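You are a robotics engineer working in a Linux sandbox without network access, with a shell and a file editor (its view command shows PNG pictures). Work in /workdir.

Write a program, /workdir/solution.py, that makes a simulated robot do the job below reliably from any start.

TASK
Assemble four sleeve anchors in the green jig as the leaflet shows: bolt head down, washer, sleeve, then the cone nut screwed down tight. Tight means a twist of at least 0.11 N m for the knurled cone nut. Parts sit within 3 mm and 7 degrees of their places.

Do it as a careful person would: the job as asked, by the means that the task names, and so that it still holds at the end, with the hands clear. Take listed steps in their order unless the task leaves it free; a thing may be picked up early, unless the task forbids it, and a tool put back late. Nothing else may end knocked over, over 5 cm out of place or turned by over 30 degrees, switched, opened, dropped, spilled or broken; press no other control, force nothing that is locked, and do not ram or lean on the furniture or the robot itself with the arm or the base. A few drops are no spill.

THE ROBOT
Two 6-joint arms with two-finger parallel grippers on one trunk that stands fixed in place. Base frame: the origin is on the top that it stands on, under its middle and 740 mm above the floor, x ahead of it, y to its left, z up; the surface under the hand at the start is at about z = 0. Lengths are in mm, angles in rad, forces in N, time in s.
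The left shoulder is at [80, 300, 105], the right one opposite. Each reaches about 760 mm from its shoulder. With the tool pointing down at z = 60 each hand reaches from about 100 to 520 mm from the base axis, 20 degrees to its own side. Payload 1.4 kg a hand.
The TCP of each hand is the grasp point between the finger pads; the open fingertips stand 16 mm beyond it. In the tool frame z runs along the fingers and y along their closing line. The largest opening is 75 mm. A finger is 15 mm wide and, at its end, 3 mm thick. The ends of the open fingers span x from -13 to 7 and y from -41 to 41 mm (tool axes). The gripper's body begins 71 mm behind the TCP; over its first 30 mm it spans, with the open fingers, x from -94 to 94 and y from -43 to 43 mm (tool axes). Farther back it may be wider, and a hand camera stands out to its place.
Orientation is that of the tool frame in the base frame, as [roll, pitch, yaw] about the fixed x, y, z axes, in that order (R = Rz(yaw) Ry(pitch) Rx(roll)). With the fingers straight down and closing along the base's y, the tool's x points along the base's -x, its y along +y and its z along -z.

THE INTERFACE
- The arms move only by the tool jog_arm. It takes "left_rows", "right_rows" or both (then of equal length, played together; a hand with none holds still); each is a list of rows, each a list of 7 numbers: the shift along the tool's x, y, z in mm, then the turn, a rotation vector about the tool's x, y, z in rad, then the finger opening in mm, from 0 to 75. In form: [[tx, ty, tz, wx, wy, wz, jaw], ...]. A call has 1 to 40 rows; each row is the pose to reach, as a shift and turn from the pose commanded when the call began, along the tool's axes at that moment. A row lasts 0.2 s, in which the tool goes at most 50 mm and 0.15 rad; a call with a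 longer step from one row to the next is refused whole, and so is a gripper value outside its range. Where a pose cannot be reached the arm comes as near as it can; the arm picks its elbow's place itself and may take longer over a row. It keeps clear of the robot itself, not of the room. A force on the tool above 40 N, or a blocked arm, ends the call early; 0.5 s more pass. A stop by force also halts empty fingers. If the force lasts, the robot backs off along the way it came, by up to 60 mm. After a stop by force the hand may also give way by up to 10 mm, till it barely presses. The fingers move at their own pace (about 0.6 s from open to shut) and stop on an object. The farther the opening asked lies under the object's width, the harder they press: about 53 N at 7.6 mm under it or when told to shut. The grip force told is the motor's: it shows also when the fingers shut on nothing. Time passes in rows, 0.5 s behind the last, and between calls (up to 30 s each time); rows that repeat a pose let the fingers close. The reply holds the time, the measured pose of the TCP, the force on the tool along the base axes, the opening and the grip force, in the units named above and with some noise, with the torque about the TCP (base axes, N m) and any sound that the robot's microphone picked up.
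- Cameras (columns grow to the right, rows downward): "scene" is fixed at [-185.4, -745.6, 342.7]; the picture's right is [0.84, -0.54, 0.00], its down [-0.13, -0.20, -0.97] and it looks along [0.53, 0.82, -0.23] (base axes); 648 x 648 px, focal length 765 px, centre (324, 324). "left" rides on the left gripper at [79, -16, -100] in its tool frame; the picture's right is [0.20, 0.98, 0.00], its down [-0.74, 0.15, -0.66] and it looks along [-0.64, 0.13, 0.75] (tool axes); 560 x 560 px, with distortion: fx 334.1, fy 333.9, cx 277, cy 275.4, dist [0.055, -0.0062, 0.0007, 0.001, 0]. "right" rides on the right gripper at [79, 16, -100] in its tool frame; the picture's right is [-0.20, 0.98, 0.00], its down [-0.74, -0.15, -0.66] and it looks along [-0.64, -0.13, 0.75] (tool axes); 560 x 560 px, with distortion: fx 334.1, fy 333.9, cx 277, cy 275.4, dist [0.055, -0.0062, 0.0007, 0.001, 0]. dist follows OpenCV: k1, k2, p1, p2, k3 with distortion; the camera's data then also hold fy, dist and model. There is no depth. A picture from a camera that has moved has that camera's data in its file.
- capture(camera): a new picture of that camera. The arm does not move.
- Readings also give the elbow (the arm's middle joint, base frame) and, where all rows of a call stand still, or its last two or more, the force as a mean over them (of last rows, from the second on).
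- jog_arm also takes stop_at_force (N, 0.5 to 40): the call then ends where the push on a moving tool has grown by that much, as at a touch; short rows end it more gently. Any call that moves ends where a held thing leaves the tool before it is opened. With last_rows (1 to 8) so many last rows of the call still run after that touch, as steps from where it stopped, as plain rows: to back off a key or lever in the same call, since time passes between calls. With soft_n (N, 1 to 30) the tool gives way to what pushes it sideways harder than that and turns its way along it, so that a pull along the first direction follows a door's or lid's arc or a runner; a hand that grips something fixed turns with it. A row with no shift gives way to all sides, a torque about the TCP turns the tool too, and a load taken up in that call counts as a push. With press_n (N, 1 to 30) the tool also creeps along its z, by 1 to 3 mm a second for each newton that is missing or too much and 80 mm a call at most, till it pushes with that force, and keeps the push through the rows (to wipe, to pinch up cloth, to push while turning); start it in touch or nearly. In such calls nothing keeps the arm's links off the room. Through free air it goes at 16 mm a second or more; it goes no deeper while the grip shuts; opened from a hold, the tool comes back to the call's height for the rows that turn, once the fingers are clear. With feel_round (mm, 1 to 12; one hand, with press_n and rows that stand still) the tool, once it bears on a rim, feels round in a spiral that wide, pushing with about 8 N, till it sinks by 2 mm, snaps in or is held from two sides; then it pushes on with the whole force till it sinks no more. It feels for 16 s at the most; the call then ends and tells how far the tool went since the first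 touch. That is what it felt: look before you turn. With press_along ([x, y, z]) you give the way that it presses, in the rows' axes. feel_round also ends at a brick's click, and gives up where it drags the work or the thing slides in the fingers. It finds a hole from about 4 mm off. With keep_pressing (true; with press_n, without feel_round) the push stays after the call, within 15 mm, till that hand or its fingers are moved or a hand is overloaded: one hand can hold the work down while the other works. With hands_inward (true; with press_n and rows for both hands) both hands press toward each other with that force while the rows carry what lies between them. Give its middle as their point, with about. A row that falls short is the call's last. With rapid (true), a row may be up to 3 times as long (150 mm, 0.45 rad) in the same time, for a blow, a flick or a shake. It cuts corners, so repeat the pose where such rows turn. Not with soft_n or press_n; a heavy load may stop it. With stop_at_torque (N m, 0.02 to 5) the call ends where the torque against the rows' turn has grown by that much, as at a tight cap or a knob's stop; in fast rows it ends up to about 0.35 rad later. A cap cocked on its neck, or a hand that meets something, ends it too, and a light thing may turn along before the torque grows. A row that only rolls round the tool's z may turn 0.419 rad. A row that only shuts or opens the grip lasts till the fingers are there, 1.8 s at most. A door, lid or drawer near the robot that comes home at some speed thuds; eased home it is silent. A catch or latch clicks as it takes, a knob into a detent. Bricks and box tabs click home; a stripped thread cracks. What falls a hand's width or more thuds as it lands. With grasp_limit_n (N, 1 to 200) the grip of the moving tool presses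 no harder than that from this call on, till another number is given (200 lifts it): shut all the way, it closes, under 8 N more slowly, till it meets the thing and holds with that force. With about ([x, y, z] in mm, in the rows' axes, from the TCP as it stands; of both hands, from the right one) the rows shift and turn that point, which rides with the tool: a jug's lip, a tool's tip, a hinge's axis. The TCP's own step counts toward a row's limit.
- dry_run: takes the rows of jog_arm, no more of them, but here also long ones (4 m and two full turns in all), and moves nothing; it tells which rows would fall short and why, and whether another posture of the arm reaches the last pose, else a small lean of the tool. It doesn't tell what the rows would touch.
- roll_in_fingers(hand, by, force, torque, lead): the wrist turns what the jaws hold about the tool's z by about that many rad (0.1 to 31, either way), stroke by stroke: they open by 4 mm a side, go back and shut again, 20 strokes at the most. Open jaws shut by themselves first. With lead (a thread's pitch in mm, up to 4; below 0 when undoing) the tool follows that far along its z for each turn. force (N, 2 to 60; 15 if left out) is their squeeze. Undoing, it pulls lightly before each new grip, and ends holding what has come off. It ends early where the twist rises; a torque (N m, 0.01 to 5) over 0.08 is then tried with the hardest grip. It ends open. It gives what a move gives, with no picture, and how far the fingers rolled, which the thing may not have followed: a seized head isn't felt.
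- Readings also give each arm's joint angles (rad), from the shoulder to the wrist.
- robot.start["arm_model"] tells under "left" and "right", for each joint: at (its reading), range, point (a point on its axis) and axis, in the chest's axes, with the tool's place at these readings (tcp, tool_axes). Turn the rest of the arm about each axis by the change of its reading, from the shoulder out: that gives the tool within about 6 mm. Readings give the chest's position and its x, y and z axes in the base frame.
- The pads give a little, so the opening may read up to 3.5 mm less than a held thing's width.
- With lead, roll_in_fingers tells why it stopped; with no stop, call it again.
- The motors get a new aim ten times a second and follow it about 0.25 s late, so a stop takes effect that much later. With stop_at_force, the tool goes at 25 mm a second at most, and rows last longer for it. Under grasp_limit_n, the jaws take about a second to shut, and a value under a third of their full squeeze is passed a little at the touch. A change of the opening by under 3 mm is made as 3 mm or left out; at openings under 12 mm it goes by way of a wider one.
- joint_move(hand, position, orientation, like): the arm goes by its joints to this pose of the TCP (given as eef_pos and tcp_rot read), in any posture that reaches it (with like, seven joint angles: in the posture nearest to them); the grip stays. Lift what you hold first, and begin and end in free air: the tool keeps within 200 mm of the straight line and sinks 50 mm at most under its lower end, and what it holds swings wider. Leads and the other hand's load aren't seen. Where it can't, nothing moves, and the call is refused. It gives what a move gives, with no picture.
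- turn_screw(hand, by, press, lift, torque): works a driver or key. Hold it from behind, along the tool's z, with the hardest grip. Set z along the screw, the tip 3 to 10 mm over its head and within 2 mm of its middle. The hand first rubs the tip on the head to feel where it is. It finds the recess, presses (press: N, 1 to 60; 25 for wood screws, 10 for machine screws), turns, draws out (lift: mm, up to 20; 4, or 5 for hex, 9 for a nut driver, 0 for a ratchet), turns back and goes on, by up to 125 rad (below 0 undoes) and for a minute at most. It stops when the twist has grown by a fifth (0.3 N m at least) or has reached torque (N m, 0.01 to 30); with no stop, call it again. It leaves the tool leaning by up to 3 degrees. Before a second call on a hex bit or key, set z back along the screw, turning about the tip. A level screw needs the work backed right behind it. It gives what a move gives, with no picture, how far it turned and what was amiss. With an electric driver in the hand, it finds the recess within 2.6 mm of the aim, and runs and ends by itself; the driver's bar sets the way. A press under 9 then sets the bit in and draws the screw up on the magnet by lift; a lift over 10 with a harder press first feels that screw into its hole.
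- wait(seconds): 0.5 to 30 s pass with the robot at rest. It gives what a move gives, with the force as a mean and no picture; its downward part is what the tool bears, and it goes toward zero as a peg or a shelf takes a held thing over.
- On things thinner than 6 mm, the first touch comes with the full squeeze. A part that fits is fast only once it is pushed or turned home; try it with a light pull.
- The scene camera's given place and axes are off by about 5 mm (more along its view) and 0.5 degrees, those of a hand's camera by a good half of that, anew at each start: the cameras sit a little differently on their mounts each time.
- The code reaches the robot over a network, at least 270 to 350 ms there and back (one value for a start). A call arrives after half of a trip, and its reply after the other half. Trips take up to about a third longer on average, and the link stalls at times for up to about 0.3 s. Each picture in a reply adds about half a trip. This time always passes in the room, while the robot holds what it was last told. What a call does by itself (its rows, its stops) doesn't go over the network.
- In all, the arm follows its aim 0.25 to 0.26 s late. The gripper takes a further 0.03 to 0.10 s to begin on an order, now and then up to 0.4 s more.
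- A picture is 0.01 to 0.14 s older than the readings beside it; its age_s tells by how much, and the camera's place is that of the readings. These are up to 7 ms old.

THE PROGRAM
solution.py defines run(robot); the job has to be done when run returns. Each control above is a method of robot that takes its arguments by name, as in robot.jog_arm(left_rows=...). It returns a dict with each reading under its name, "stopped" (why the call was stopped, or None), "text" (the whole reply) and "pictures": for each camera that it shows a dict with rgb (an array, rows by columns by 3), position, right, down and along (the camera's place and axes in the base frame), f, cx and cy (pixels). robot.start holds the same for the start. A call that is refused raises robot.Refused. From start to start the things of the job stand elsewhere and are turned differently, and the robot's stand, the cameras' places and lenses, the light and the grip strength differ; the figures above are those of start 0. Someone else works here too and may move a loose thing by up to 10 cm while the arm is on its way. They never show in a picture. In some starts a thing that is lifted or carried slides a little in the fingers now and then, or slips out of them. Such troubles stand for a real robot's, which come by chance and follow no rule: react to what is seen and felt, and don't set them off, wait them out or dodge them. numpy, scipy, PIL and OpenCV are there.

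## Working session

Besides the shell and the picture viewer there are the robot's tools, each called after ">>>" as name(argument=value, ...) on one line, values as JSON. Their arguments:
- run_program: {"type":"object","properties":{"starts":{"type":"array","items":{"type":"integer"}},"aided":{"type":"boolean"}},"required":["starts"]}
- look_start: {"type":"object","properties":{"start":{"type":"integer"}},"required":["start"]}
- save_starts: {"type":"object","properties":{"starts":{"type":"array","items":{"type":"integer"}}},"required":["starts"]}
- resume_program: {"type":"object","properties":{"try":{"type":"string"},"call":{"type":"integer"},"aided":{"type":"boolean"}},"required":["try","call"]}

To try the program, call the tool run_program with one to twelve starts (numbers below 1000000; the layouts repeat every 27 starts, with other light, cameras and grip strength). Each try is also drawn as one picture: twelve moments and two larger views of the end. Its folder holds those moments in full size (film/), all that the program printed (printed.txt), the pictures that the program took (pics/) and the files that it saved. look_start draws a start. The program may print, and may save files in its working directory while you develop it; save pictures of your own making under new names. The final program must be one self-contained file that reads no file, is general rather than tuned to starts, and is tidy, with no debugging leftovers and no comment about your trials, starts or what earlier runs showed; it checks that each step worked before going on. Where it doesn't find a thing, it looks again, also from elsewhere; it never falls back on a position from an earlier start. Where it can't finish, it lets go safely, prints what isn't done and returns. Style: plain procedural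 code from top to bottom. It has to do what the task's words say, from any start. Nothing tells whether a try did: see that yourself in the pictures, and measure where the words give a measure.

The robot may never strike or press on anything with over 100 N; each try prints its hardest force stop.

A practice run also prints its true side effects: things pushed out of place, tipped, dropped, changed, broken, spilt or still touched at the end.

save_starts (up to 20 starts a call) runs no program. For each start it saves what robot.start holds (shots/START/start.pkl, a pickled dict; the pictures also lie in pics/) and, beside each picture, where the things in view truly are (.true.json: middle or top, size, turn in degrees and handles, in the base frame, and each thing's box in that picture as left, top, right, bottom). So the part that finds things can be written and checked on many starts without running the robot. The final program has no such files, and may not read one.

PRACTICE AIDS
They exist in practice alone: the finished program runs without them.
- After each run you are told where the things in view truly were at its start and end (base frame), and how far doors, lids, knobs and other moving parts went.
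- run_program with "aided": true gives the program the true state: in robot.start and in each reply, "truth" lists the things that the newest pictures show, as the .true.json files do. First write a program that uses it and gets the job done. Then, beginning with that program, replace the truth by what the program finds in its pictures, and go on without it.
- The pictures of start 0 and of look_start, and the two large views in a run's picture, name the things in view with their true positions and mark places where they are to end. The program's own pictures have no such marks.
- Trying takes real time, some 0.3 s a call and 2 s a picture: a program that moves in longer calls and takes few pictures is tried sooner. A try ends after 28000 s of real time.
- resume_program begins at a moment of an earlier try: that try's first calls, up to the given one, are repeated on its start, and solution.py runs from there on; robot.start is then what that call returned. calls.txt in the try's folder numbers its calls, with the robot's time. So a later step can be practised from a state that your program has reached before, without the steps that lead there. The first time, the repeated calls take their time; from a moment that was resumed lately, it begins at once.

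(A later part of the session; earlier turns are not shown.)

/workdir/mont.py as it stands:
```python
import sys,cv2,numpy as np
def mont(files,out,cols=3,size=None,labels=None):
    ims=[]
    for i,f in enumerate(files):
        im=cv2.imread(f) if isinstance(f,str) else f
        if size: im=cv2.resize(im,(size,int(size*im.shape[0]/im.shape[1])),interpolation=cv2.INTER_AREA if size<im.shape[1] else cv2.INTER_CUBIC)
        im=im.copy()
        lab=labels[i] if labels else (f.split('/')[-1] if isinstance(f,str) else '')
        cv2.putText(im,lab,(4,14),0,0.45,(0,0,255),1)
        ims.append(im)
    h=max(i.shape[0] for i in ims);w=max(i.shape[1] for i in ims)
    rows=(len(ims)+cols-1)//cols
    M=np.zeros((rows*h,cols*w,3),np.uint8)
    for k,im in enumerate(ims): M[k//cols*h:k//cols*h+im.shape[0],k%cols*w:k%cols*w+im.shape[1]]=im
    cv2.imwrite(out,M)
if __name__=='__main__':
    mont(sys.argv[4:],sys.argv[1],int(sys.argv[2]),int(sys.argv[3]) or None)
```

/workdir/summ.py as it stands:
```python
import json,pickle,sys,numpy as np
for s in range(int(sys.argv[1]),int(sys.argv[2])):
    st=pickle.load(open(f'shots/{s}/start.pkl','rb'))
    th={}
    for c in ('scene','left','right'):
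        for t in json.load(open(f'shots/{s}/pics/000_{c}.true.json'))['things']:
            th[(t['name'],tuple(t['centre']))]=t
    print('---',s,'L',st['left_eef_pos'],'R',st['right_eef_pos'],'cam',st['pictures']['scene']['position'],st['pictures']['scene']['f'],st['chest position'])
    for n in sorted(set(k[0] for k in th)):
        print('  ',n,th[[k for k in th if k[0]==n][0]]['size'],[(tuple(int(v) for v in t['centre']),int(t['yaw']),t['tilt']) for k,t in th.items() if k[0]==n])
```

View /workdir/v/m1.png

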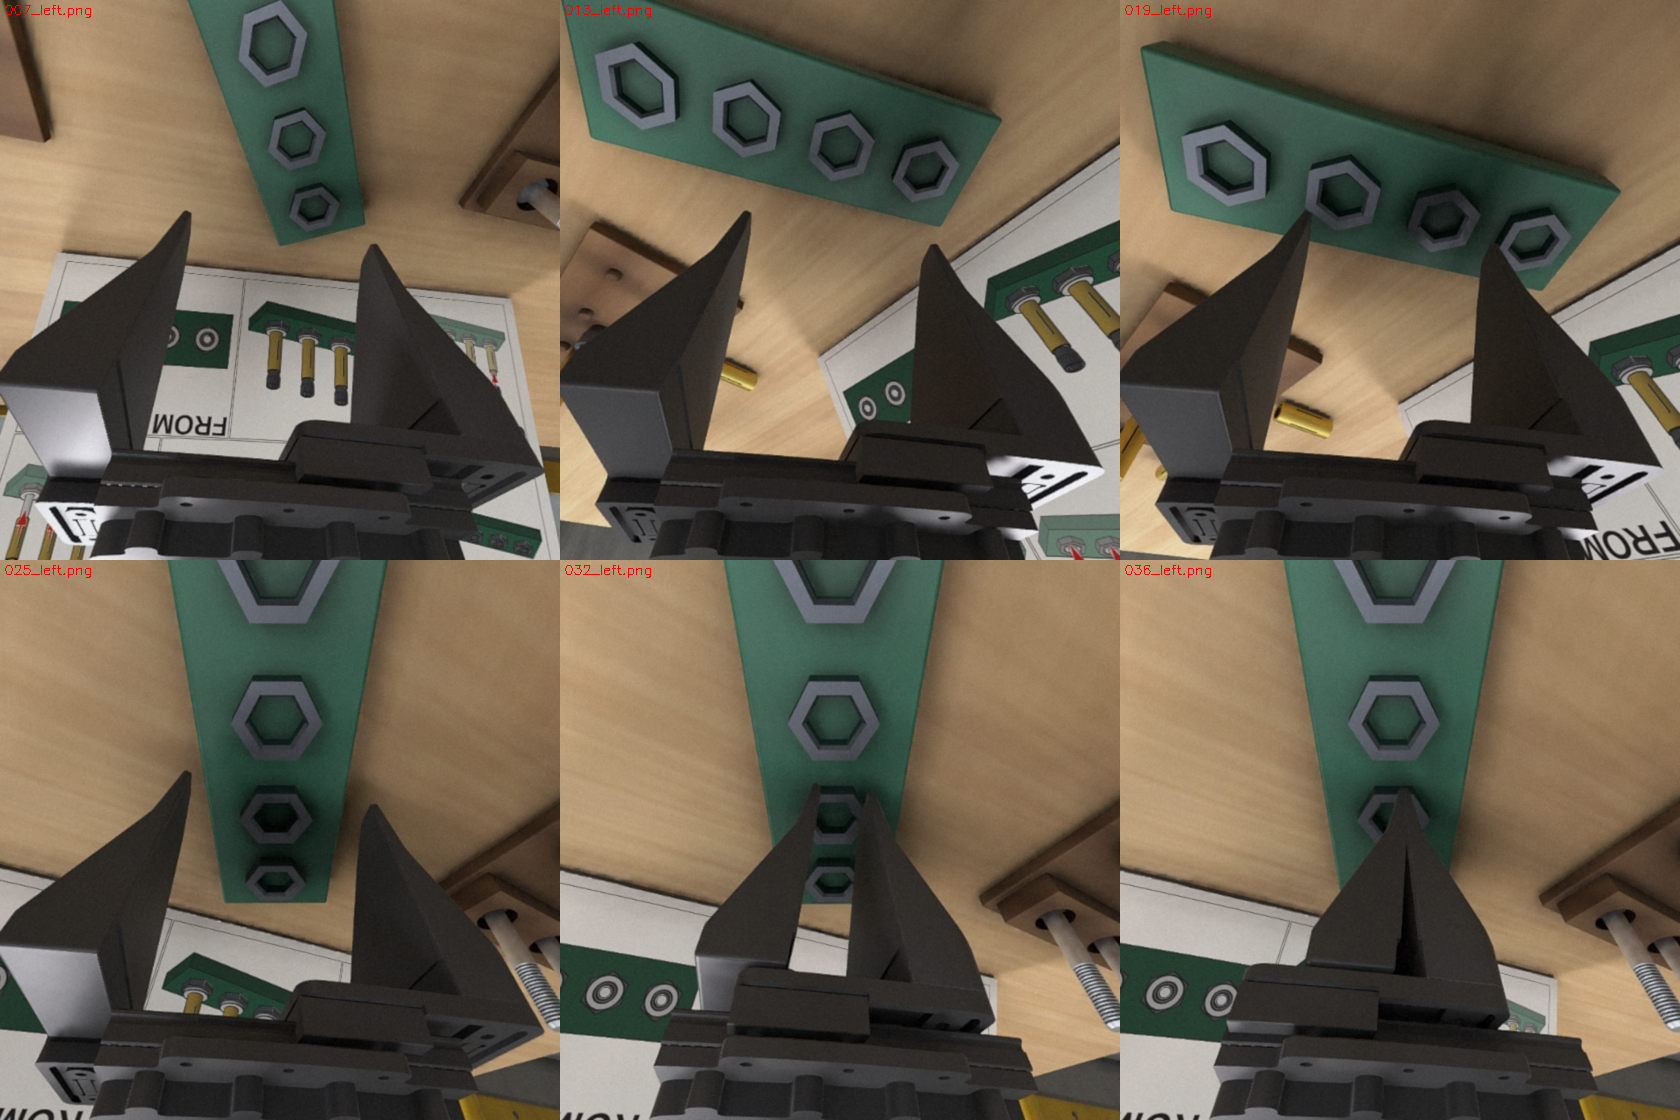

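```bash
cd /workdir; cat > t1.py <<'E'
import pickle,numpy as np
from scipy.spatial.transform import Rotation as Rot
np.set_printoptions(precision=3,suppress=True,linewidth=160)
st,L=pickle.load(open('runs/004_start2/log.pkl','rb'))
m=st['arm_model']['left']
def fk(m,q):
    R=np.eye(3);p=np.zeros(3)
    for j in range(7):
        a=np.array(m['axis'][j]);
        if j==2: continue
        a=a/np.linalg.norm(a);Rj=Rot.from_rotvec(a*(q[j]-m['at'][j])).as_matrix();c=np.array(m['point'][j])
        p=p+R@(c-Rj@c);R=R@Rj
    return p+R@m['tcp']+[0,0,105],R@np.array(m['tool_axes']).T
last=None
for n,k,r,t in L:
    if 'left_eef_pos' in r:
        p,R=fk(m,r['left_joint angles']);Rr=Rot.from_euler('xyz',r['left_tcp_rot']).as_matrix()
        print(n,np.array(r['left_joint angles']),p-r['left_eef_pos'],np.degrees(Rot.from_matrix(R@Rr.T).as_rotvec()));last=(np.array(r['left_eef_pos']),Rr)
    elif n=='capture' and 'left' in r['pictures']:
        c=r['pictures']['left'];Rc=np.array([c['right'],c['down'],c['along']]).T
        print('  cam',last[1].T@(c['position']-last[0]),(last[1].T@Rc).T.ravel(),list(r.keys()))
for s in range(0,40,4):
    st=pickle.load(open(f'shots/{s}/start.pkl','rb'))
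    for h in ('left','right'):
        c=st['pictures'][h];Rr=Rot.from_euler('xyz',st[h+'_tcp_rot']).as_matrix();Rc=np.array([c['right'],c['down'],c['along']]).T
        print(s,h,Rr.T@(c['position']-st[h+'_eef_pos']),(Rr.T@Rc)[:,2],c['f'],c['fy'],c['cx'],c['cy'],c['dist'],c['rgb'].shape,st['arm_model'][h]['point'][0])
E
python3 t1.py
```

```text
jog_arm [ 0.209 -0.112  0.     1.754  1.496  1.566  0.206] [-0.091  0.248  0.126] [0.124 0.026 0.036]
jog_arm [0.77  0.152 0.    1.606 1.391 1.566 0.77 ] [-0.144  0.284 -0.13 ] [ 0.132 -0.02   0.025]
jog_arm [0.773 0.159 0.    1.595 1.391 1.58  0.778] [-0.013  0.361 -0.268] [ 0.077 -0.002 -0.091]
jog_arm [0.775 0.155 0.    1.599 1.386 1.576 0.777] [-0.101 -0.344  0.558] [-0.057  0.012  0.025]
jog_arm [0.768 0.157 0.    1.599 1.388 1.569 0.766] [-0.083  0.354  0.013] [ 0.113  0.056 -0.022]
  cam [  78.276  -16.785 -100.917] [ 0.204  0.979 -0.    -0.739  0.153 -0.657 -0.643  0.134  0.754] ['stopped', 'text', 'taken', 'truth', 'pictures']
jog_arm [ 0.897  0.213  0.     1.641  1.292  1.569 -0.098] [0.281 0.153 0.041] [ 0.1   -0.028  0.036]
jog_arm [ 0.897  0.206  0.     1.662  1.272  1.569 -0.101] [-0.248  0.05  -0.366] [0.075 0.119 0.036]
jog_arm [ 0.895  0.206  0.     1.656  1.276  1.569 -0.106] [ 0.225 -0.211  0.158] [-0.032 -0.033  0.036]
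jog_arm [ 0.899  0.211  0.     1.653  1.279  1.571 -0.106] [-0.049 -0.274 -0.392] [-0.014 -0.04  -0.079]
  cam [  78.256  -16.478 -100.637] [ 0.203  0.979  0.001 -0.738  0.154 -0.657 -0.643  0.133  0.754] ['stopped', 'text', 'taken', 'truth', 'pictures']
jog_arm [ 0.972  0.164  0.     1.868  1.115  1.573 -0.033] [-0.048 -0.195  0.077] [-0.061 -0.068  0.036]
jog_arm [ 0.974  0.161  0.     1.873  1.11   1.573 -0.026] [-0.339  0.182  0.078] [ 0.039 -0.012 -0.022]
jog_arm [ 0.974  0.161  0.     1.873  1.11   1.573 -0.026] [-0.339  0.182 -0.022] [ 0.039 -0.012 -0.022]
jog_arm [ 0.972  0.161  0.     1.869  1.11   1.571 -0.028] [-0.239  0.065  0.184] [ 0.009  0.029 -0.079]
  cam [  78.235  -16.269 -100.766] [ 0.204  0.979  0.001 -0.739  0.155 -0.656 -0.642  0.133  0.755] ['stopped', 'text', 'taken', 'truth', 'pictures']
jog_arm [0.819 0.07  0.    2.014 1.054 1.569 1.11 ] [-0.14   0.059  0.217] [-0.024 -0.007 -0.032]
jog_arm [0.819 0.068 0.    2.018 1.052 1.571 1.121] [ 0.091  0.008 -0.11 ] [ 0.054 -0.088  0.025]
jog_arm [0.819 0.063 0.    2.019 1.054 1.569 1.122] [ 0.075 -0.148  0.392] [-0.033  0.061  0.082]
jog_arm [0.82  0.066 0.    2.016 1.058 1.573 1.121] [-0.186  0.023  0.255] [-0.037 -0.052 -0.032]
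  cam [  78.563  -16.824 -100.964] [ 0.203  0.979  0.    -0.739  0.154 -0.656 -0.643  0.133  0.755] ['stopped', 'text', 'taken', 'truth', 'pictures']
jog_arm [0.815 0.07  0.    2.012 1.061 1.569 1.119] [ 0.12  -0.24  -0.001] [-0.065 -0.007  0.14 ]
wait [0.815 0.07  0.    2.012 1.061 1.569 1.119] [ 0.12  -0.24  -0.001] [-0.065 -0.007  0.025]
  cam [  78.684  -16.541 -100.869] [ 0.203  0.979 -0.    -0.739  0.153 -0.656 -0.643  0.133  0.754] ['stopped', 'text', 'taken', 'truth', 'pictures']
jog_arm [0.819 0.068 0.    2.016 1.059 1.571 1.119] [-0.062 -0.03   0.17 ] [-0.003 -0.035  0.025]
wait [0.819 0.068 0.    2.016 1.059 1.571 1.119] [-0.062 -0.13   0.17 ] [-0.003 -0.035  0.025]
  cam [  78.42   -16.884 -100.849] [ 0.206  0.979 -0.001 -0.739  0.154 -0.656 -0.642  0.136  0.755] ['stopped', 'text', 'taken', 'truth', 'pictures']
jog_arm [0.819 0.068 0.    2.016 1.059 1.571 1.119] [ 0.038 -0.13   0.17 ] [-0.003 -0.035  0.025]
wait [0.819 0.068 0.    2.016 1.059 1.571 1.119] [ 0.038 -0.13   0.17 ] [-0.003 -0.035  0.025]
  cam [  78.324  -16.914 -100.849] [ 0.205  0.979 -0.002 -0.739  0.154 -0.656 -0.642  0.136  0.755] ['stopped', 'text', 'taken', 'truth', 'pictures']
0 left [  78.656  -16.079 -100.412] [-0.643  0.132  0.754] 334.1 333.9 277.0 275.4 [ 0.055 -0.006  0.001  0.001  0.   ] (560, 560, 3) [60.0, 300.0, -40.9]
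0 right [ 78.386  15.519 -99.802] [-0.643 -0.134  0.754] 334.1 333.9 277.0 275.4 [ 0.055 -0.006  0.001  0.001  0.   ] (560, 560, 3) [60.0, -300.0, -40.9]
4 left [  78.662  -16.279 -100.398] [-0.643  0.133  0.754] 334.1 333.9 277.0 275.4 [ 0.055 -0.006  0.001  0.001  0.   ] (560, 560, 3) [60.0, 300.0, -40.9]
4 right [ 78.359  16.778 -99.908] [-0.643 -0.134  0.754] 334.1 333.9 277.0 275.4 [ 0.055 -0.006  0.001  0.001  0.   ] (560, 560, 3) [60.0, -300.0, -40.9]
8 left [  78.936  -16.716 -100.62 ] [-0.643  0.133  0.754] 334.1 333.9 277.0 275.4 [ 0.055 -0.006  0.001  0.001  0.   ] (560, 560, 3) [60.0, 300.0, -40.9]
8 right [ 78.009  16.743 -99.942] [-0.643 -0.135  0.754] 334.1 333.9 277.0 275.4 [ 0.055 -0.006  0.001  0.001  0.   ] (560, 560, 3) [60.0, -300.0, -40.9]
12 left [  79.072  -16.498 -100.49 ] [-0.644  0.135  0.753] 334.1 333.9 277.0 275.4 [ 0.055 -0.006  0.001  0.001  0.   ] (560, 560, 3) [60.0, 300.0, -40.9]
12 right [ 79.499  17.234 -99.105] [-0.643 -0.133  0.754] 334.1 333.9 277.0 275.4 [ 0.055 -0.006  0.001  0.001  0.   ] (560, 560, 3) [60.0, -300.0, -40.9]
16 left [  78.867  -16.656 -100.541] [-0.643  0.133  0.754] 334.1 333.9 277.0 275.4 [ 0.055 -0.006  0.001  0.001  0.   ] (560, 560, 3) [60.0, 300.0, -40.9]
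16 right [ 78.596  17.117 -99.817] [-0.642 -0.133  0.755] 334.1 333.9 277.0 275.4 [ 0.055 -0.006  0.001  0.001  0.   ] (560, 560, 3) [60.0, -300.0, -40.9]
20 left [  78.457  -16.282 -100.711] [-0.642  0.133  0.755] 334.1 333.9 277.0 275.4 [ 0.055 -0.006  0.001  0.001  0.   ] (560, 560, 3) [60.0, 300.0, -40.9]
20 right [ 78.828  15.53  -99.569] [-0.642 -0.134  0.755] 334.1 333.9 277.0 275.4 [ 0.055 -0.006  0.001  0.001  0.   ] (560, 560, 3) [60.0, -300.0, -40.9]
24 left [  78.724  -16.84  -100.949] [-0.642  0.133  0.755] 334.1 333.9 277.0 275.4 [ 0.055 -0.006  0.001  0.001  0.   ] (560, 560, 3) [60.0, 300.0, -40.9]
24 right [  78.86    16.774 -100.122] [-0.643 -0.133  0.754] 334.1 333.9 277.0 275.4 [ 0.055 -0.006  0.001  0.001  0.   ] (560, 560, 3) [60.0, -300.0, -40.9]
28 left [  78.31   -16.603 -100.666] [-0.643  0.133  0.754] 334.1 333.9 277.0 275.4 [ 0.055 -0.006  0.001  0.001  0.   ] (560, 560, 3) [60.0, 300.0, -40.9]
28 right [ 79.396  16.384 -99.901] [-0.642 -0.133  0.755] 334.1 333.9 277.0 275.4 [ 0.055 -0.006  0.001  0.001  0.   ] (560, 560, 3) [60.0, -300.0, -40.9]
32 left [  78.456  -16.276 -100.51 ] [-0.643  0.131  0.755] 334.1 333.9 277.0 275.4 [ 0.055 -0.006  0.001  0.001  0.   ] (560, 560, 3) [60.0, 300.0, -40.9]
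32 right [  78.988   16.117 -100.149] [-0.643 -0.134  0.754] 334.1 333.9 277.0 275.4 [ 0.055 -0.006  0.001  0.001  0.   ] (560, 560, 3) [60.0, -300.0, -40.9]
36 left [  79.086  -15.921 -100.771] [-0.642  0.134  0.755] 334.1 333.9 277.0 275.4 [ 0.055 -0.006  0.001  0.001  0.   ] (560, 560, 3) [60.0, 300.0, -40.9]
36 right [ 77.791  16.323 -99.998] [-0.642 -0.133  0.755] 334.1 333.9 277.0 275.4 [ 0.055 -0.006  0.001  0.001  0.   ] (560, 560, 3) [60.0, -300.0, -40.9]
```

```bash
cd /workdir; ls
mkdir -p src; cat > src/kin.py <<'E'
import numpy as np, cv2, pickle, time
from scipy.spatial.transform import Rotation
JOINTS=[0,1,3,4,5,6]
def rot(v):
    return cv2.Rodrigues(np.asarray(v,float).reshape(3,1))[0]
def rotvec(R):
    return Rotation.from_matrix(R).as_rotvec()
def frame(R=None,p=(0,0,0)):
    T=np.eye(4)
    if R is not None: T[:3,:3]=R
    T[:3,3]=p
    return T
def inv(T):
    return frame(T[:3,:3].T,-T[:3,:3].T@T[:3,3])
def arm_of(start,h):
    m=start['arm_model'][h]; chest=np.array([0,0,105.])
    ax=np.array([m['axis'][j] for j in JOINTS],float); ax/=np.linalg.norm(ax,axis=1)[:,None]
    U,_,V=np.linalg.svd(np.array(m['tool_axes']).T)
    return dict(axis=ax,point=np.array([m['point'][j] for j in JOINTS])+chest,at=np.array([m['at'][j] for j in JOINTS]),
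        range=np.array([m['range'][j] for j in JOINTS]),tool=frame(U@V,np.array(m['tcp'])+chest))
def chain(a,q):
    R=np.eye(3);p=np.zeros(3);axes=np.zeros((6,3));pts=np.zeros((6,3))
    for j in range(6):
        c=a['point'][j]; axes[j]=R@a['axis'][j]; pts[j]=R@c+p
        Rj=rot(a['axis'][j]*(q[j]-a['at'][j])); p=p+R@(c-Rj@c); R=R@Rj
    return frame(R,p)@a['tool'],axes,pts
def jac(T,axes,pts):
    return np.vstack([np.cross(axes,T[:3,3]-pts).T,axes.T])
def gap(A,B):
    return np.r_[B[:3,3]-A[:3,3],rotvec(B[:3,:3]@A[:3,:3].T)]
def ik(a,T,q):
    q=np.array(q,float);W=np.array([1,1,1,200,200,200.])
    for i in range(40):
        F,ax,pt=chain(a,q); e=gap(F,T)*W
        if np.linalg.norm(e)<0.01: return q
        J=jac(F,ax,pt)*W[:,None]; d=np.linalg.solve(J.T@J+4*np.eye(6),J.T@e)
        q=q+d*min(1,0.5/np.abs(d).max())
    return None
def within(a,q,m=0.04):
    return q is not None and bool(np.all(q>a['range'][:,0]+m) and np.all(q<a['range'][:,1]-m))
def down(yaw,pitch=0.,side=0.):
    return rot([0,0,yaw])@rot([0,-pitch,0])@rot([side,0,0])@np.diag([-1.,1,-1])
def read_pose(r,h):
    return frame(Rotation.from_euler('xyz',r[h+'_tcp_rot']).as_matrix(),r[h+'_eef_pos'])
def read_q(r,h):
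    return np.array(r[h+'_joint angles'])[JOINTS]
E
cat > src/exp_base.py <<'E'
LOG=[]; S={}
def call(name,**k):
    r=getattr(S['robot'],name)(**k)
    e={a:b for a,b in r.items() if a not in('pictures',)}
    e['pictures']={c:{a:b for a,b in p.items()} for c,p in r.get('pictures',{}).items()}
    LOG.append((name,k,e,{a:b for a,b in S['r'].items() if a not in('pictures','truth','text')}))
    if 'left_eef_pos' in r: S['r']=r
    if r.get('stopped'): print('STOP',r['stopped'])
    return r
def begin(robot):
    S.update(robot=robot,r=robot.start,arm={h:arm_of(robot.start,h) for h in('left','right')} if 'arm_model' in robot.start else None,jaw={'left':75,'right':75})
def rows_to(h,Ts,jaw):
    T0=read_pose(S['r'],h); out=[]
    for T in Ts:
        D=inv(T0)@T; out.append([float(x) for x in (*D[:3,3],*rotvec(D[:3,:3]),jaw)])
    return out
def line(A,B,v=35,w=0.13):
    g=gap(A,B);n=int(max(np.linalg.norm(g[:3])/v,np.linalg.norm(g[3:])/w))+1
    return [frame(rot(g[3:]*k/n)@A[:3,:3],A[:3,3]+g[:3]*k/n) for k in range(1,n+1)]
def go(h,T,jaw=None,v=35,**k):
    if jaw is not None: S['jaw'][h]=jaw
    return call('jog_arm',**{h+'_rows':rows_to(h,line(read_pose(S['r'],h),T,v),S['jaw'][h])},**k)
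def thing(name,r=None):
    return [t for t in (r or S['robot'].start)['truth'] if t['name']==name]
def save():
    pickle.dump((S['robot'].start,LOG),open('log.pkl','wb'))
E
cat > src/e2.py <<'E'
def line_ok(h,T):
    a=S['arm'][h];q=read_q(S['r'],h)
    for X in line(read_pose(S['r'],h),T):
        q=ik(a,X,q)
        if not within(a,q): return False
        for P in ([-94,43,-71],[-94,-43,-71],[94,0,-90],[0,41,16],[0,-41,16],[-120,0,-170]):
            w=X[:3,:3]@P+X[:3,3]
            if w[2]<(100 if (w[1]>170 or w[1]<-30) else 40): return False
            if w[0]>350+w[2]*0.35 and -130<w[1]<400 and X is not None and np.linalg.norm(X[:3,3]-S['r'][h+'_eef_pos'])>100: return False
            if np.hypot(w[0],w[1])<110: return False
    return True
def run(robot):
    begin(robot); rng=np.random.default_rng(1)
    c=np.array(thing('anchor jig')[0]['centre'])
    for h,sg in(('left',1),('right',-1)):
        go(h,frame(down(0),[250,sg*280,160]))
        go(h,frame(down(-sg*0.6),[230,sg*130,140]))
        n=0
        for it in range(20000):
            b=np.arctan2(c[1]-sg*300,c[0]-60)
            R=rot([0,0,b])@rot([0,-rng.uniform(-0.6,0.6),0])@rot([rng.uniform(-.3,.3),0,0])@down(rng.uniform(-1.7,1.7))
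            p=np.r_[c[:2]+rng.uniform(-150,150,2),rng.uniform(60,220)]
            T=frame(R,p); Cm=T@frame(np.array([[.204*sg,.979,0],[-.739,.153*sg,-.657],[-.643,.134*sg,.754]]).T,[78.6,-16.4*sg,-100.4])
            x=inv(Cm)@np.r_[c,1]; u=x[:2]/x[2]*334+277
            if x[2]<120 or x[2]>330 or not(180<u[0]<380 and 90<u[1]<200): continue
            if not line_ok(h,T): continue
            go(h,T); call('capture',camera=h); n+=1
            if n%6==0:
                for k in range(2):
                    go(h,read_pose(S['r'],h)@frame(rot(rng.normal(0,0.015,3)),rng.normal(0,3,3))); call('capture',camera=h)
            if n>=30: break
        print(h,n)
        go(h,frame(down(-sg*0.6),[230,sg*130,140]))
        go(h,frame(down(0),[250,sg*330,160]))
    save()
E
cat src/kin.py src/exp_base.py src/e2.py > solution.py
```

```text
mont.py
pics
runs
shots
solution.py
start0
summ.py
t1.py
v
```

>>> run_program(starts=[2,3,12], aided=true)

```text
start 2: the program ran to its end; ended at 232 s after 168 calls; force stops 0; side effects: none; picture: runs/005_start2/film.png
truly, at the start (base frame, mm): anchor jig middle [210.0, 82.0, 14.0], turned 28.0 degrees; hex bolt middle [252.0, 433.0, 52.0], turned -94.0 degrees; anchor sleeve middle [234.0, -109.0, 41.0], turned -80.0 degrees; hex bolt middle [248.0, 376.0, 52.0], turned -94.0 degrees; broad washer middle [184.0, 381.0, 23.0], turned -94.0 degrees; anchor sleeve middle [194.0, -206.0, 41.0], turned -169.0 degrees; hex bolt middle [244.0, 320.0, 52.0], turned -94.0 degrees; broad washer middle [180.0, 324.0, 23.0], turned -94.0 degrees; anchor sleeve middle [261.0, -334.0, 9.0], turned 0.0 degrees; hex bolt middle [239.0, 263.0, 52.0], turned -94.0 degrees; broad washer middle [176.0, 267.0, 23.0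], turned -94.0 degrees; anchor sleeve middle [314.0, -158.0, 9.0], turned -90.0 degrees; knurled cone nut middle [194.0, -168.0, 22.0], turned -122.0 degrees; knurled cone nut middle [129.0, -160.0, 9.0], turned -84.0 degrees; knurled cone nut middle [290.0, -226.0, 10.0], turned -58.0 degrees; knurled cone nut middle [197.0, -270.0, 22.0], turned -177.0 degrees
truly, at the end (base frame, mm): anchor jig middle [210.0, 82.0, 14.0], turned 28.0 degrees; hex bolt middle [252.0, 433.0, 52.0], turned -94.0 degrees; broad washer middle [188.0, 438.0, 23.0], turned -94.0 degrees; anchor sleeve middle [234.0, -109.0, 41.0], turned -80.0 degrees; hex bolt middle [248.0, 376.0, 52.0], turned -94.0 degrees; broad washer middle [184.0, 381.0, 23.0], turned -94.0 degrees; anchor sleeve middle [194.0, -206.0, 41.0], turned -169.0 degrees; hex bolt middle [244.0, 320.0, 52.0], turned -94.0 degrees; broad washer middle [180.0, 324.0, 23.0], turned -94.0 degrees; anchor sleeve middle [261.0, -334.0, 9.0], turned 0.0 degrees; hex bolt middle [239.0, 263.0, 52.0], turned -94.0 degrees; broad washer middle [176.0, 267.0, 23.0], turned -94.0 degrees; anchor sleeve middle [314.0, -158.0, 9.0], turned -90.0 degrees; knurled cone nut middle [194.0, -168.0, 22.0], turned -122.0 degrees; knurled cone nut middle [129.0, -160.0, 9.0], turned -84.0 degrees; knurled cone nut middle [290.0, -226.0, 10.0], turned -58.0 degrees
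left 30
right 30

start 3: the program ran to its end; ended at 223 s after 168 calls; force stops 0; side effects: none; picture: runs/005_start3/film.png
truly, at the start (base frame, mm): anchor jig middle [176.0, -1.0, 14.0], turned -172.0 degrees; hex bolt middle [233.0, 406.0, 52.0], turned -75.0 degrees; anchor sleeve middle [275.0, -338.0, 9.0], turned -176.0 degrees; hex bolt middle [248.0, 351.0, 52.0], turned -75.0 degrees; broad washer middle [186.0, 334.0, 23.0], turned -75.0 degrees; anchor sleeve middle [281.0, -246.0, 29.0], turned -20.0 degrees; hex bolt middle [263.0, 295.0, 52.0], turned -75.0 degrees; broad washer middle [201.0, 279.0, 23.0], turned -75.0 degrees; anchor sleeve middle [284.0, -177.0, 29.0], turned 95.0 degrees; hex bolt middle [278.0, 240.0, 52.0], turned -75.0 degrees; broad washer middle [216.0, 224.0, 23.0], turned -75.0 degrees; anchor sleeve middle [114.0, -123.0, 9.0], turned 90.0 degrees; knurled cone nut middle [198.0, -247.0, 22.0], turned -15.0 degrees; knurled cone nut middle [212.0, -319.0, 9.0], turned -5.0 degrees; hex bolt board middle [225.0, 315.0, 14.0], turned -75.0 degrees; sleeve board middle [210.0, -180.0, 15.0], turned -90.0 degrees
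truly, at the end (base frame, mm): anchor jig middle [176.0, -1.0, 14.0], turned -172.0 degrees; hex bolt middle [233.0, 406.0, 52.0], turned -75.0 degrees; anchor sleeve middle [275.0, -338.0, 9.0], turned -176.0 degrees; hex bolt middle [248.0, 351.0, 52.0], turned -75.0 degrees; broad washer middle [186.0, 334.0, 23.0], turned -75.0 degrees; anchor sleeve middle [281.0, -246.0, 29.0], turned -20.0 degrees; hex bolt middle [263.0, 295.0, 52.0], turned -75.0 degrees; broad washer middle [201.0, 279.0, 23.0], turned -75.0 degrees; anchor sleeve middle [284.0, -177.0, 29.0], turned 95.0 degrees; hex bolt middle [278.0, 240.0, 52.0], turned -75.0 degrees; broad washer middle [216.0, 224.0, 23.0], turned -75.0 degrees; anchor sleeve middle [114.0, -123.0, 9.0], turned 90.0 degrees; knurled cone nut middle [281.0, -119.0, 10.0], turned 110.0 degrees; knurled cone nut middle [196.0, -169.0, 22.0], turned 61.0 degrees; knurled cone nut middle [198.0, -247.0, 22.0], turned -15.0 degrees; knurled cone nut middle [212.0, -319.0, 9.0], turned -5.0 degrees
left 30
right 30

start 12: the program ran to its end; ended at 231 s after 168 calls; force stops 0; side effects: none; picture: runs/005_start12/film.png
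truly, at the start (base frame, mm): anchor jig middle [193.0, 25.0, 14.0], turned 177.0 degrees; hex bolt middle [297.0, 369.0, 52.0], turned -86.0 degrees; broad washer middle [233.0, 364.0, 23.0], turned -86.0 degrees; anchor sleeve middle [159.0, -152.0, 9.0], turned -90.0 degrees; hex bolt middle [301.0, 312.0, 52.0], turned -86.0 degrees; broad washer middle [237.0, 307.0, 23.0], turned -86.0 degrees; anchor sleeve middle [227.0, -384.0, 9.0], turned 0.0 degrees; hex bolt middle [305.0, 255.0, 52.0], turned -86.0 degrees; broad washer middle [241.0, 251.0, 23.0], turned -86.0 degrees; anchor sleeve middle [366.0, -267.0, 9.0], turned -90.0 degrees; hex bolt middle [310.0, 199.0, 52.0], turned -86.0 degrees; broad washer middle [246.0, 194.0, 23.0], turned -86.0 degrees; anchor sleeve middle [338.0, -157.0, 29.0], turned -65.0 degrees; knurled cone nut middle [249.0, -135.0, 22.0], turned -173.0 degrees; knurled cone nut middle [186.0, -218.0, 9.0], turned -90.0 degrees; knurled cone nut middle [336.0, -211.0, 10.0], turned -159.0 degrees
truly, at the end (base frame, mm): anchor jig middle [193.0, 25.0, 14.0], turned 177.0 degrees; hex bolt middle [297.0, 369.0, 52.0], turned -86.0 degrees; broad washer middle [233.0, 364.0, 23.0], turned -86.0 degrees; anchor sleeve middle [159.0, -152.0, 9.0], turned -90.0 degrees; hex bolt middle [301.0, 312.0, 52.0], turned -86.0 degrees; broad washer middle [237.0, 307.0, 23.0], turned -86.0 degrees; anchor sleeve middle [227.0, -384.0, 9.0], turned 0.0 degrees; hex bolt middle [305.0, 255.0, 52.0], turned -86.0 degrees; broad washer middle [241.0, 251.0, 23.0], turned -86.0 degrees; anchor sleeve middle [366.0, -267.0, 9.0], turned -90.0 degrees; hex bolt middle [310.0, 199.0, 52.0], turned -86.0 degrees; broad washer middle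 [246.0, 194.0, 23.0], turned -86.0 degrees; anchor sleeve middle [338.0, -157.0, 29.0], turned -65.0 degrees; knurled cone nut middle [249.0, -135.0, 22.0], turned -173.0 degrees; knurled cone nut middle [186.0, -218.0, 9.0], turned -90.0 degrees; knurled cone nut middle [336.0, -211.0, 10.0], turned -159.0 degrees
left 30
right 30
```

```bash
cd /workdir; ls -la runs/*/log.pkl; df -h /workdir | tail -1
```

```text
-rw-r--r-- 1 agent agent 11118793 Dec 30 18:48 runs/004_start2/log.pkl
-rw-r--r-- 1 agent agent 79085808 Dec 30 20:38 runs/005_start12/log.pkl
-rw-r--r-- 1 agent agent 79087768 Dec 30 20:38 runs/005_start2/log.pkl
-rw-r--r-- 1 agent agent 79082174 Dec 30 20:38 runs/005_start3/log.pkl
/dev/vda        252G  1.9G   80G   3% /
```

```bash
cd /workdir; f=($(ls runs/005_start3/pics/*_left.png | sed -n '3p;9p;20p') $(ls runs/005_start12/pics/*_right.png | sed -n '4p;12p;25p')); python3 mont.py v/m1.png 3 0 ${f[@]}
```

```text
(no output)
```

View /workdir/v/m1.png

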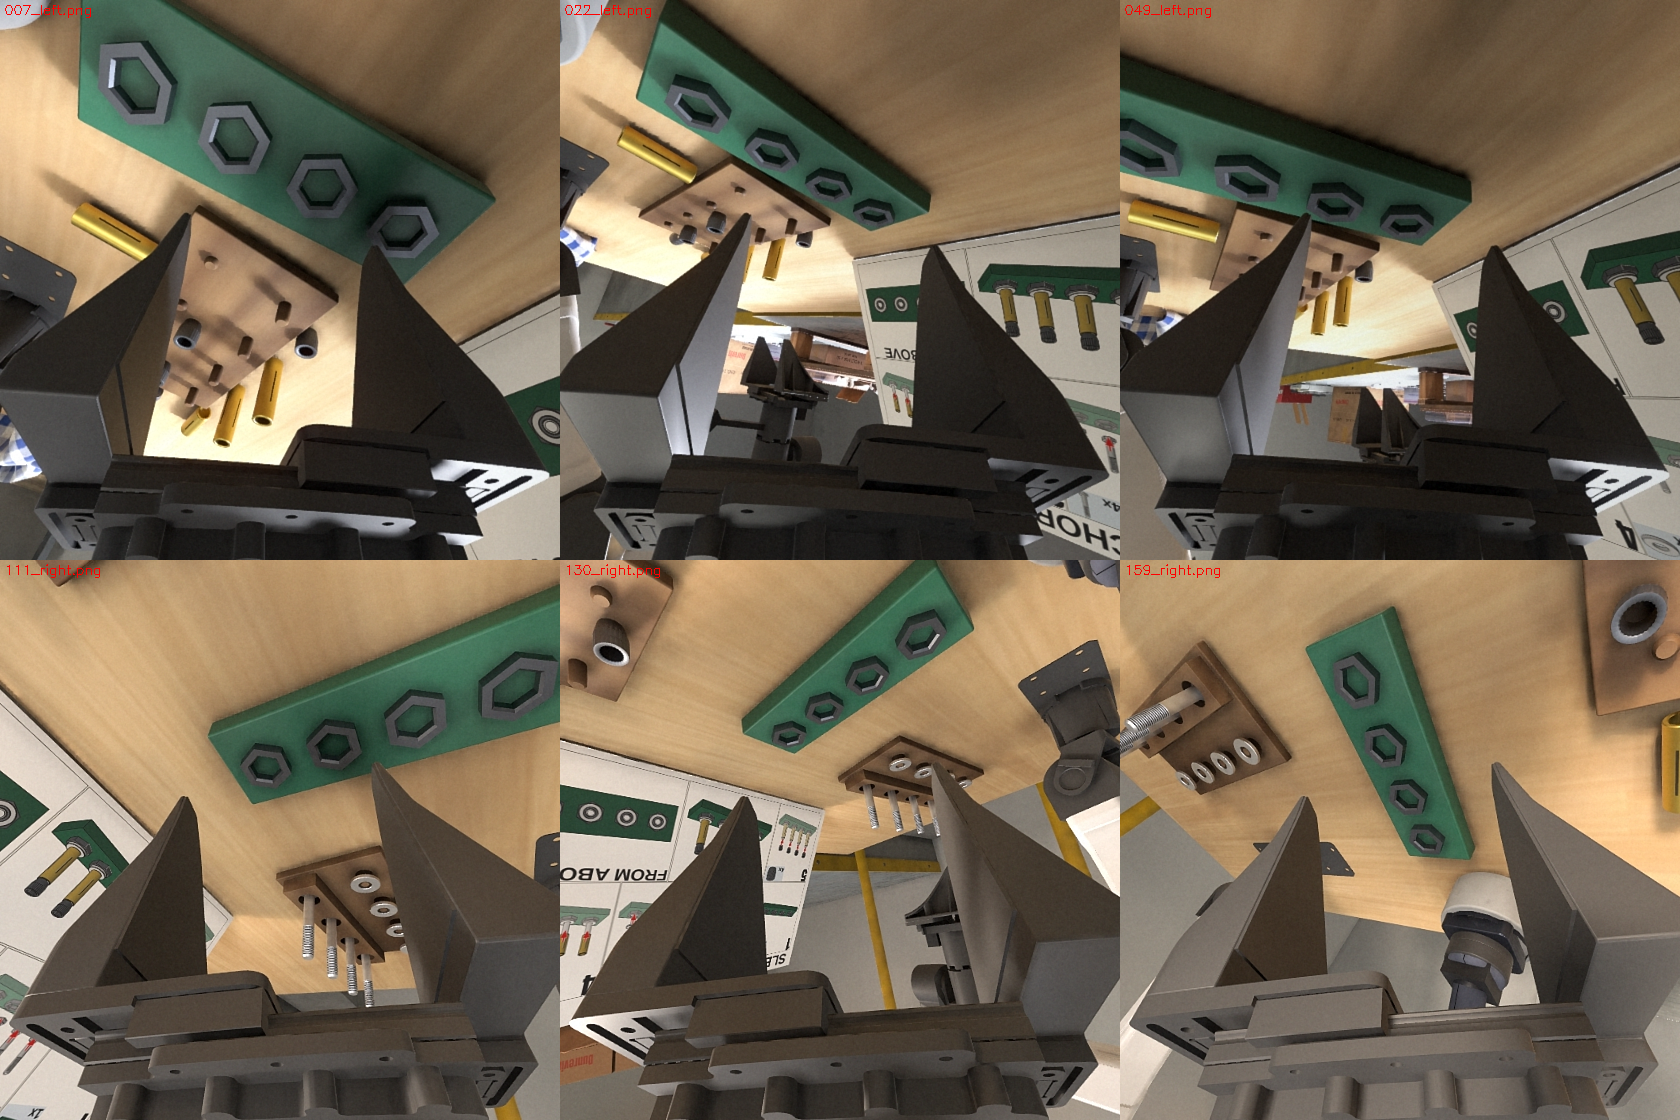

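```bash
cd /workdir; cat > src/vis0.py <<'E'
import sys; sys.path.insert(0,'/workdir/src')
from kin import *
from scipy.spatial import ConvexHull
np.set_printoptions(precision=2,suppress=True,linewidth=170)
def cam_pose(p):
    U,_,V=np.linalg.svd(np.array([p['right'],p['down'],p['along']]).T)
    return frame(U@V,p['position'])
def apply(T,P): return P@T[:3,:3].T+T[:3,3]
def project(p,X):
    z=np.maximum(X[...,2],1.);x=np.clip(X[...,0]/z,-1.6,1.6);y=np.clip(X[...,1]/z,-1.6,1.6)
    k1,k2,p1,p2,k3=p.get('dist',np.zeros(5));r=x*x+y*y;s=1+r*(k1+r*(k2+r*k3))
    return np.stack([p['f']*(x*s+2*p1*x*y+p2*(r+2*x*x))+p['cx'],p.get('fy',p['f'])*(y*s+p1*(r+2*y*y)+2*p2*x*y)+p['cy']],-1)
def sample(img,uv):
    sh=uv.shape[:-1];m=uv.reshape(-1,2).astype(np.float32);n=len(m);pad=(-n)%1024
    m=np.vstack([m,np.zeros((pad,2),np.float32)]).reshape(-1,1024,2)
    o=cv2.remap(img,m,None,cv2.INTER_LINEAR,borderMode=cv2.BORDER_REPLICATE)
    return o.reshape((-1,)+img.shape[2:])[:n].reshape(sh+img.shape[2:])
def solid(V): return np.unique(np.round(ConvexHull(V).equations,5),axis=0)
def hidden(P,eye,solids,eps=0.6):
    D=eye-P;L=np.linalg.norm(D,axis=1);D=D/L[:,None];out=np.zeros(len(P),bool)
    for E in solids:
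        num=-(P@E[:,:3].T+E[:,3]+0.05);den=D@E[:,:3].T;den=np.where(np.abs(den)<1e-9,1e-9,den);t=num/den
        lo=np.maximum(np.where(den<0,t,-1e9).max(1),eps);hi=np.minimum(np.where(den>0,t,1e9).min(1),L)
        out|=lo<hi
    return out
def seg(a,b,step=3.,trim=1.5):
    a=np.array(a,float);b=np.array(b,float);L=np.linalg.norm(b-a);d=(b-a)/L;n=max(int((L-2*trim)/step)+1,1)
    s=np.linspace(trim,L-trim,n) if n>1 else np.array([L/2])
    return np.c_[a+s[:,None]*d,np.tile(d,(n,1))]
def green(rgb):
    f=cv2.GaussianBlur(rgb.astype(np.float32),(0,0),0.8)
    return (f[...,1]-np.maximum(f[...,0],0.9*f[...,2]))/(f[...,1]+f[...,0]+12)
def find_edges(img,uv,nrm,reach,sign=None):
    s=np.arange(-reach-1.5,reach+1.51,0.5);tan=nrm[:,::-1]*[1,-1]
    prof=sum(sample(img,uv[:,None]+s[None,:,None]*nrm[:,None]+k*tan[:,None]) for k in(-1,0,1))/3
    g=prof[:,3:]-prof[:,:-3]; g=(g[:,1:]+g[:,:-1])/2; s=s[2:-2]
    g=np.linalg.norm(g,axis=2) if g.ndim==3 else (np.abs(g) if sign is None else np.maximum(g*sign[:,None],0))
    pk=(g[:,1:-1]>=g[:,:-2])&(g[:,1:-1]>g[:,2:])
    k=np.argmax(np.where(pk,np.sqrt(g[:,1:-1])*np.exp(-0.5*(s[1:-1]/reach)**2*2),0),1)+1;i=np.arange(len(uv))
    a,b,c=g[i,k-1],g[i,k],g[i,k+1]
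    return s[k]+0.25*(a-c)/np.minimum(a-2*b+c,-1e-6),np.where(pk[i,k-1],b,0)
def draw(p,sets,zoom=2,box=None):
    im=cv2.resize(p['rgb'][...,::-1],None,fx=zoom,fy=zoom,interpolation=cv2.INTER_CUBIC)
    for uv,col in sets:
        for u in uv: cv2.circle(im,tuple(int(round(((x+.5)*zoom-.5)*8)) for x in u),6,col,-1,cv2.LINE_AA,3)
    if box is not None: im=im[box[1]*zoom:box[3]*zoom,box[0]*zoom:box[2]*zoom]
    return im
def load(run):
    st,L=pickle.load(open(f'/workdir/runs/{run}/log.pkl','rb'));out=[]
    for i,(n,k,r,prev) in enumerate(L):
        if n=='capture': out.append(dict(r['pictures'][k['camera']],hand=k['camera'],read=prev,truth=r.get('truth'),i=i))
    return st,L,out
E
cat > t2.py <<'E'
from src.vis0 import *
from mont import mont
def hexa(af,z,x): 
    a=np.radians(30+60*np.arange(7));return np.c_[x+af/np.sqrt(3)*np.cos(a),af/np.sqrt(3)*np.sin(a),np.full(7,z)]
G0=dict(L=210.,W=70.,H=20.,top=28.,pitch=48.,out=30.,inn=20.5,H2=20.)
def jig(g,n=None):
    E=[];sol=[];tag=[]
    def add(a,b,t,k):
        s=np.linspace(0,1,k+2)[1:-1,None];a=np.array(a,float);b=np.array(b,float);d=(b-a)/np.linalg.norm(b-a)
        E.append(np.c_[a+s*(b-a),np.tile(d,(k,1))]);tag.extend([t]*k)
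    c=np.array([[1,1],[-1,1],[-1,-1],[1,-1],[1,1]])*[g['L']/2,g['W']/2]
    for i in range(4):
        for z,t in((g['H'],0),(0,1)): add([*c[i],z],[*c[i+1],z],t,40 if i%2==0 else 16)
        add([*c[i],0],[*c[i],g['H']],2,4)
    sol.append(np.array([[*x,z] for x in c[:4] for z in(0,g['H'])]))
    for k in range(4):
        x=(k-1.5)*g['pitch'];o1,o0,i1,i0=hexa(g['out'],g['top'],x),hexa(g['out'],g['H2'],x),hexa(g['inn'],g['top'],x),hexa(g['inn'],g['H2'],x)
        for i in range(6):
            add(o1[i],o1[i+1],3,5);add(o0[i],o0[i+1],4,5);add(i1[i],i1[i+1],5,4);add(i0[i],i0[i+1],6,4)
            sol.append(np.vstack([a[i:i+2] for a in(o1,o0,i1,i0)]))
    return np.vstack(E),np.array(tag),sol
def grip_mask(p):
    m=np.zeros((560,560),np.uint8)
    pl=np.array([[0,340],[130,260],[178,200],[200,205],[200,260],[165,440],[340,420],[345,260],[360,232],[388,236],[410,280],[520,390],[560,460],[560,560],[0,560]])
    if p['hand']=='right': pl=np.c_[558-pl[:,0],pl[:,1]-2]
    cv2.fillPoly(m,[pl],1);return cv2.dilate(m,np.ones((13,13),np.uint8))
def coarse(p,C,c0,yaw0,m):
    g=np.clip((green(p['rgb'])-0.05)/0.05,-1,1)*(1-m)
    xs=np.arange(-190,191,2.);X=np.stack([*np.meshgrid(xs+c0[0],xs+c0[1]),np.full((len(xs),)*2,22.)],-1)
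    Xc=apply(inv(C),X);uv=project(p,Xc);top=(sample(g.astype(np.float32),uv)*((uv>0).all(-1)&(uv<559).all(-1)&(Xc[...,2]>20))).astype(np.float32)
    t=np.arange(-126,127,2.);A,B=np.meshgrid(t,t);best=(-1e9,)
    for yaw in yaw0+np.radians(np.arange(-12,13,2)):
        u=A*np.cos(yaw)+B*np.sin(yaw);v=-A*np.sin(yaw)+B*np.cos(yaw);r=np.hypot((u%48)-24,v)
        T=np.where((abs(u)<105)&(abs(v)<35),np.where((abs(u)<96)&(r<16),np.where(r>10,-3,0),1),np.where((abs(u)<120)&(abs(v)<55),-0.5,0)).astype(np.float32)
        s=cv2.matchTemplate(top,T,cv2.TM_CCORR);j=np.unravel_index(s.argmax(),s.shape)
        if s.max()>best[0]: best=(s.max(),yaw,xs[j[1]+63]+c0[0],xs[j[0]+63]+c0[1])
    return frame(rot([0,0,best[1]]),[best[2],best[3],0])
def meas(p,T,E,sol,m,reach,img):
    X=apply(T,E[:,:3]);uv=project(p,X);d=project(p,X+E[:,3:]@T[:3,:3].T*0.5)-uv;d/=np.linalg.norm(d,axis=1)[:,None]+1e-9;n=d[:,::-1]*[1,-1]
    ok=(uv>4).all(1)&(uv<555).all(1)&~hidden(E[:,:3],inv(T)[:3,3],sol)
    ok[ok]=m[uv[ok,1].astype(int),uv[ok,0].astype(int)]==0
    i=np.nonzero(ok)[0];off,s=find_edges(img,uv[i],n[i],reach)
    return i,uv[i]+off[:,None]*n[i],n[i],s,off
def posejac(p,T,P,n):
    X=apply(T,P);u0=project(p,X);J=[]
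    c=T[:3,3]
    for k in range(3): J.append(((project(p,X+np.eye(3)[k]*.01)-u0)*n).sum(1)/.01)
    for k in range(3): J.append(((project(p,X+np.cross(np.eye(3)[k],X-c)*1e-4)-u0)*n).sum(1)/1e-4)
    return u0,np.array(J).T
def step(T,d): return frame(rot(d[3:])@T[:3,:3],T[:3,3]+d[:3])
def fit(p,T,g,m,sched):
    E,tag,sol=jig(g);sol=[solid(s) for s in sol]
    col=cv2.GaussianBlur(np.sqrt(p['rgb'].astype(np.float32)+8)*16,(0,0),0.6);gr=np.clip(green(p['rgb']),-0.03,0.15)*400
    for reach in sched:
        i,u,n,s,off=meas(p,T,E,sol,m,reach,gr if reach>3 else col)
        for it in range(3):
            u0,J=posejac(p,T,E[i,:3],n);r=((u-u0)*n).sum(1);w=np.clip(s/12,0,1)**2/(1+(r/(reach*0.25))**2)
            H=J.T@(J*w[:,None]);T=step(T,np.linalg.solve(H+np.diag([.01]*3+[100]*3)*reach,J.T@(w*r)))
    return T,(i,u,n,w,r,H)
if __name__=='__main__':
    res={}
    for run in sys.argv[1:]:
        st,L,P=load(run);j=[t for t in st['truth'] if t['name']=='anchor jig'][0];ims=[]
        for k,p in enumerate(P):
            C=cam_pose(p);m=grip_mask(p);J=coarse(p,C,j['centre'],np.radians(j['yaw']),m)
            T,(i,u,n,w,r,H)=fit(p,inv(C)@J,G0,m,[12,12,10,8,8,6,6,4,4,3,3,2,2])
            res[run,k]=T
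            print(k,len(i),round(w.mean(),2),np.median(abs(r)).round(2),end=' | ')
            if k%14==0: ims.append(draw(p,[(project(p,apply(T,jig(G0)[0][i,:3])),(0,0,255))],2,(80,0,500,280)))
        mont(ims,'v/a.png',2)
    pickle.dump(res,open('v/jigfit.pkl','wb'))
E
time python3 t2.py 005_start2 005_start12 005_start3 | tail -c 1500
```

```text
0.74 | 0 463 0.42 0.62 | 1 387 0.35 0.69 | 2 337 0.47 0.55 | 3 289 0.34 0.69 | 4 469 0.37 0.69 | 5 457 0.33 0.8 | 6 459 0.34 0.75 | 7 461 0.33 0.78 | 8 371 0.4 0.56 | 9 467 0.35 0.76 | 10 372 0.47 0.5 | 11 314 0.43 0.58 | 12 352 0.4 0.62 | 13 426 0.3 0.9 | 14 437 0.31 0.91 | 15 434 0.34 0.74 | 16 323 0.32 0.6 | 17 443 0.32 0.81 | 18 408 0.31 0.72 | 19 420 0.28 0.75 | 20 457 0.35 0.84 | 21 430 0.4 0.91 | 22 432 0.4 0.89 | 23 438 0.38 0.87 | 24 428 0.34 0.79 | 25 415 0.42 0.62 | 26 390 0.37 0.7 | 27 347 0.35 0.88 | 28 466 0.37 0.65 | 29 362 0.48 0.48 | 30 364 0.49 0.47 | 31 375 0.48 0.48 | 32 350 0.43 0.61 | 33 289 0.42 0.7 | 34 458 0.4 0.64 | 35 469 0.4 0.72 | 36 451 0.32 0.65 | 37 462 0.44 0.55 | 38 472 0.42 0.64 | 39 474 0.41 0.66 | 40 441 0.42 0.65 | 41 430 0.33 0.79 | 42 413 0.32 0.74 | 43 459 0.35 0.86 | 44 451 0.32 0.82 | 45 459 0.32 0.88 | 46 455 0.33 0.87 | 47 440 0.33 0.76 | 48 461 0.32 0.84 | 49 451 0.33 0.86 | 50 475 0.36 0.71 | 51 426 0.39 0.71 | 52 454 0.23 0.92 | 53 399 0.46 0.59 | 54 409 0.37 0.7 | 55 411 0.42 0.65 | 56 424 0.41 0.65 | 57 387 0.4 0.63 | 58 357 0.39 0.62 | 59 384 0.43 0.58 | 60 358 0.42 0.65 | 61 471 0.33 0.91 | 62 471 0.33 0.86 | 63 467 0.35 0.8 | 64 304 0.44 0.63 | 65 423 0.31 0.73 | 66 464 0.35 0.79 | 67 411 0.32 0.81 | 68 398 0.31 0.96 | 69 446 0.34 0.81 | 70 444 0.32 0.92 | 71 443 0.32 0.88 | 72 395 0.3 0.75 | 73 462 0.35 0.76 | 74 461 0.34 0.93 | 75 375 0.35 0.76 | 76 404 0.34 0.78 | 77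 458 0.37 0.78 | 78 457 0.37 0.69 | 79 456 0.37 0.75 | 
real	0m30.545s
user	0m27.982s
sys	0m0.840s
```

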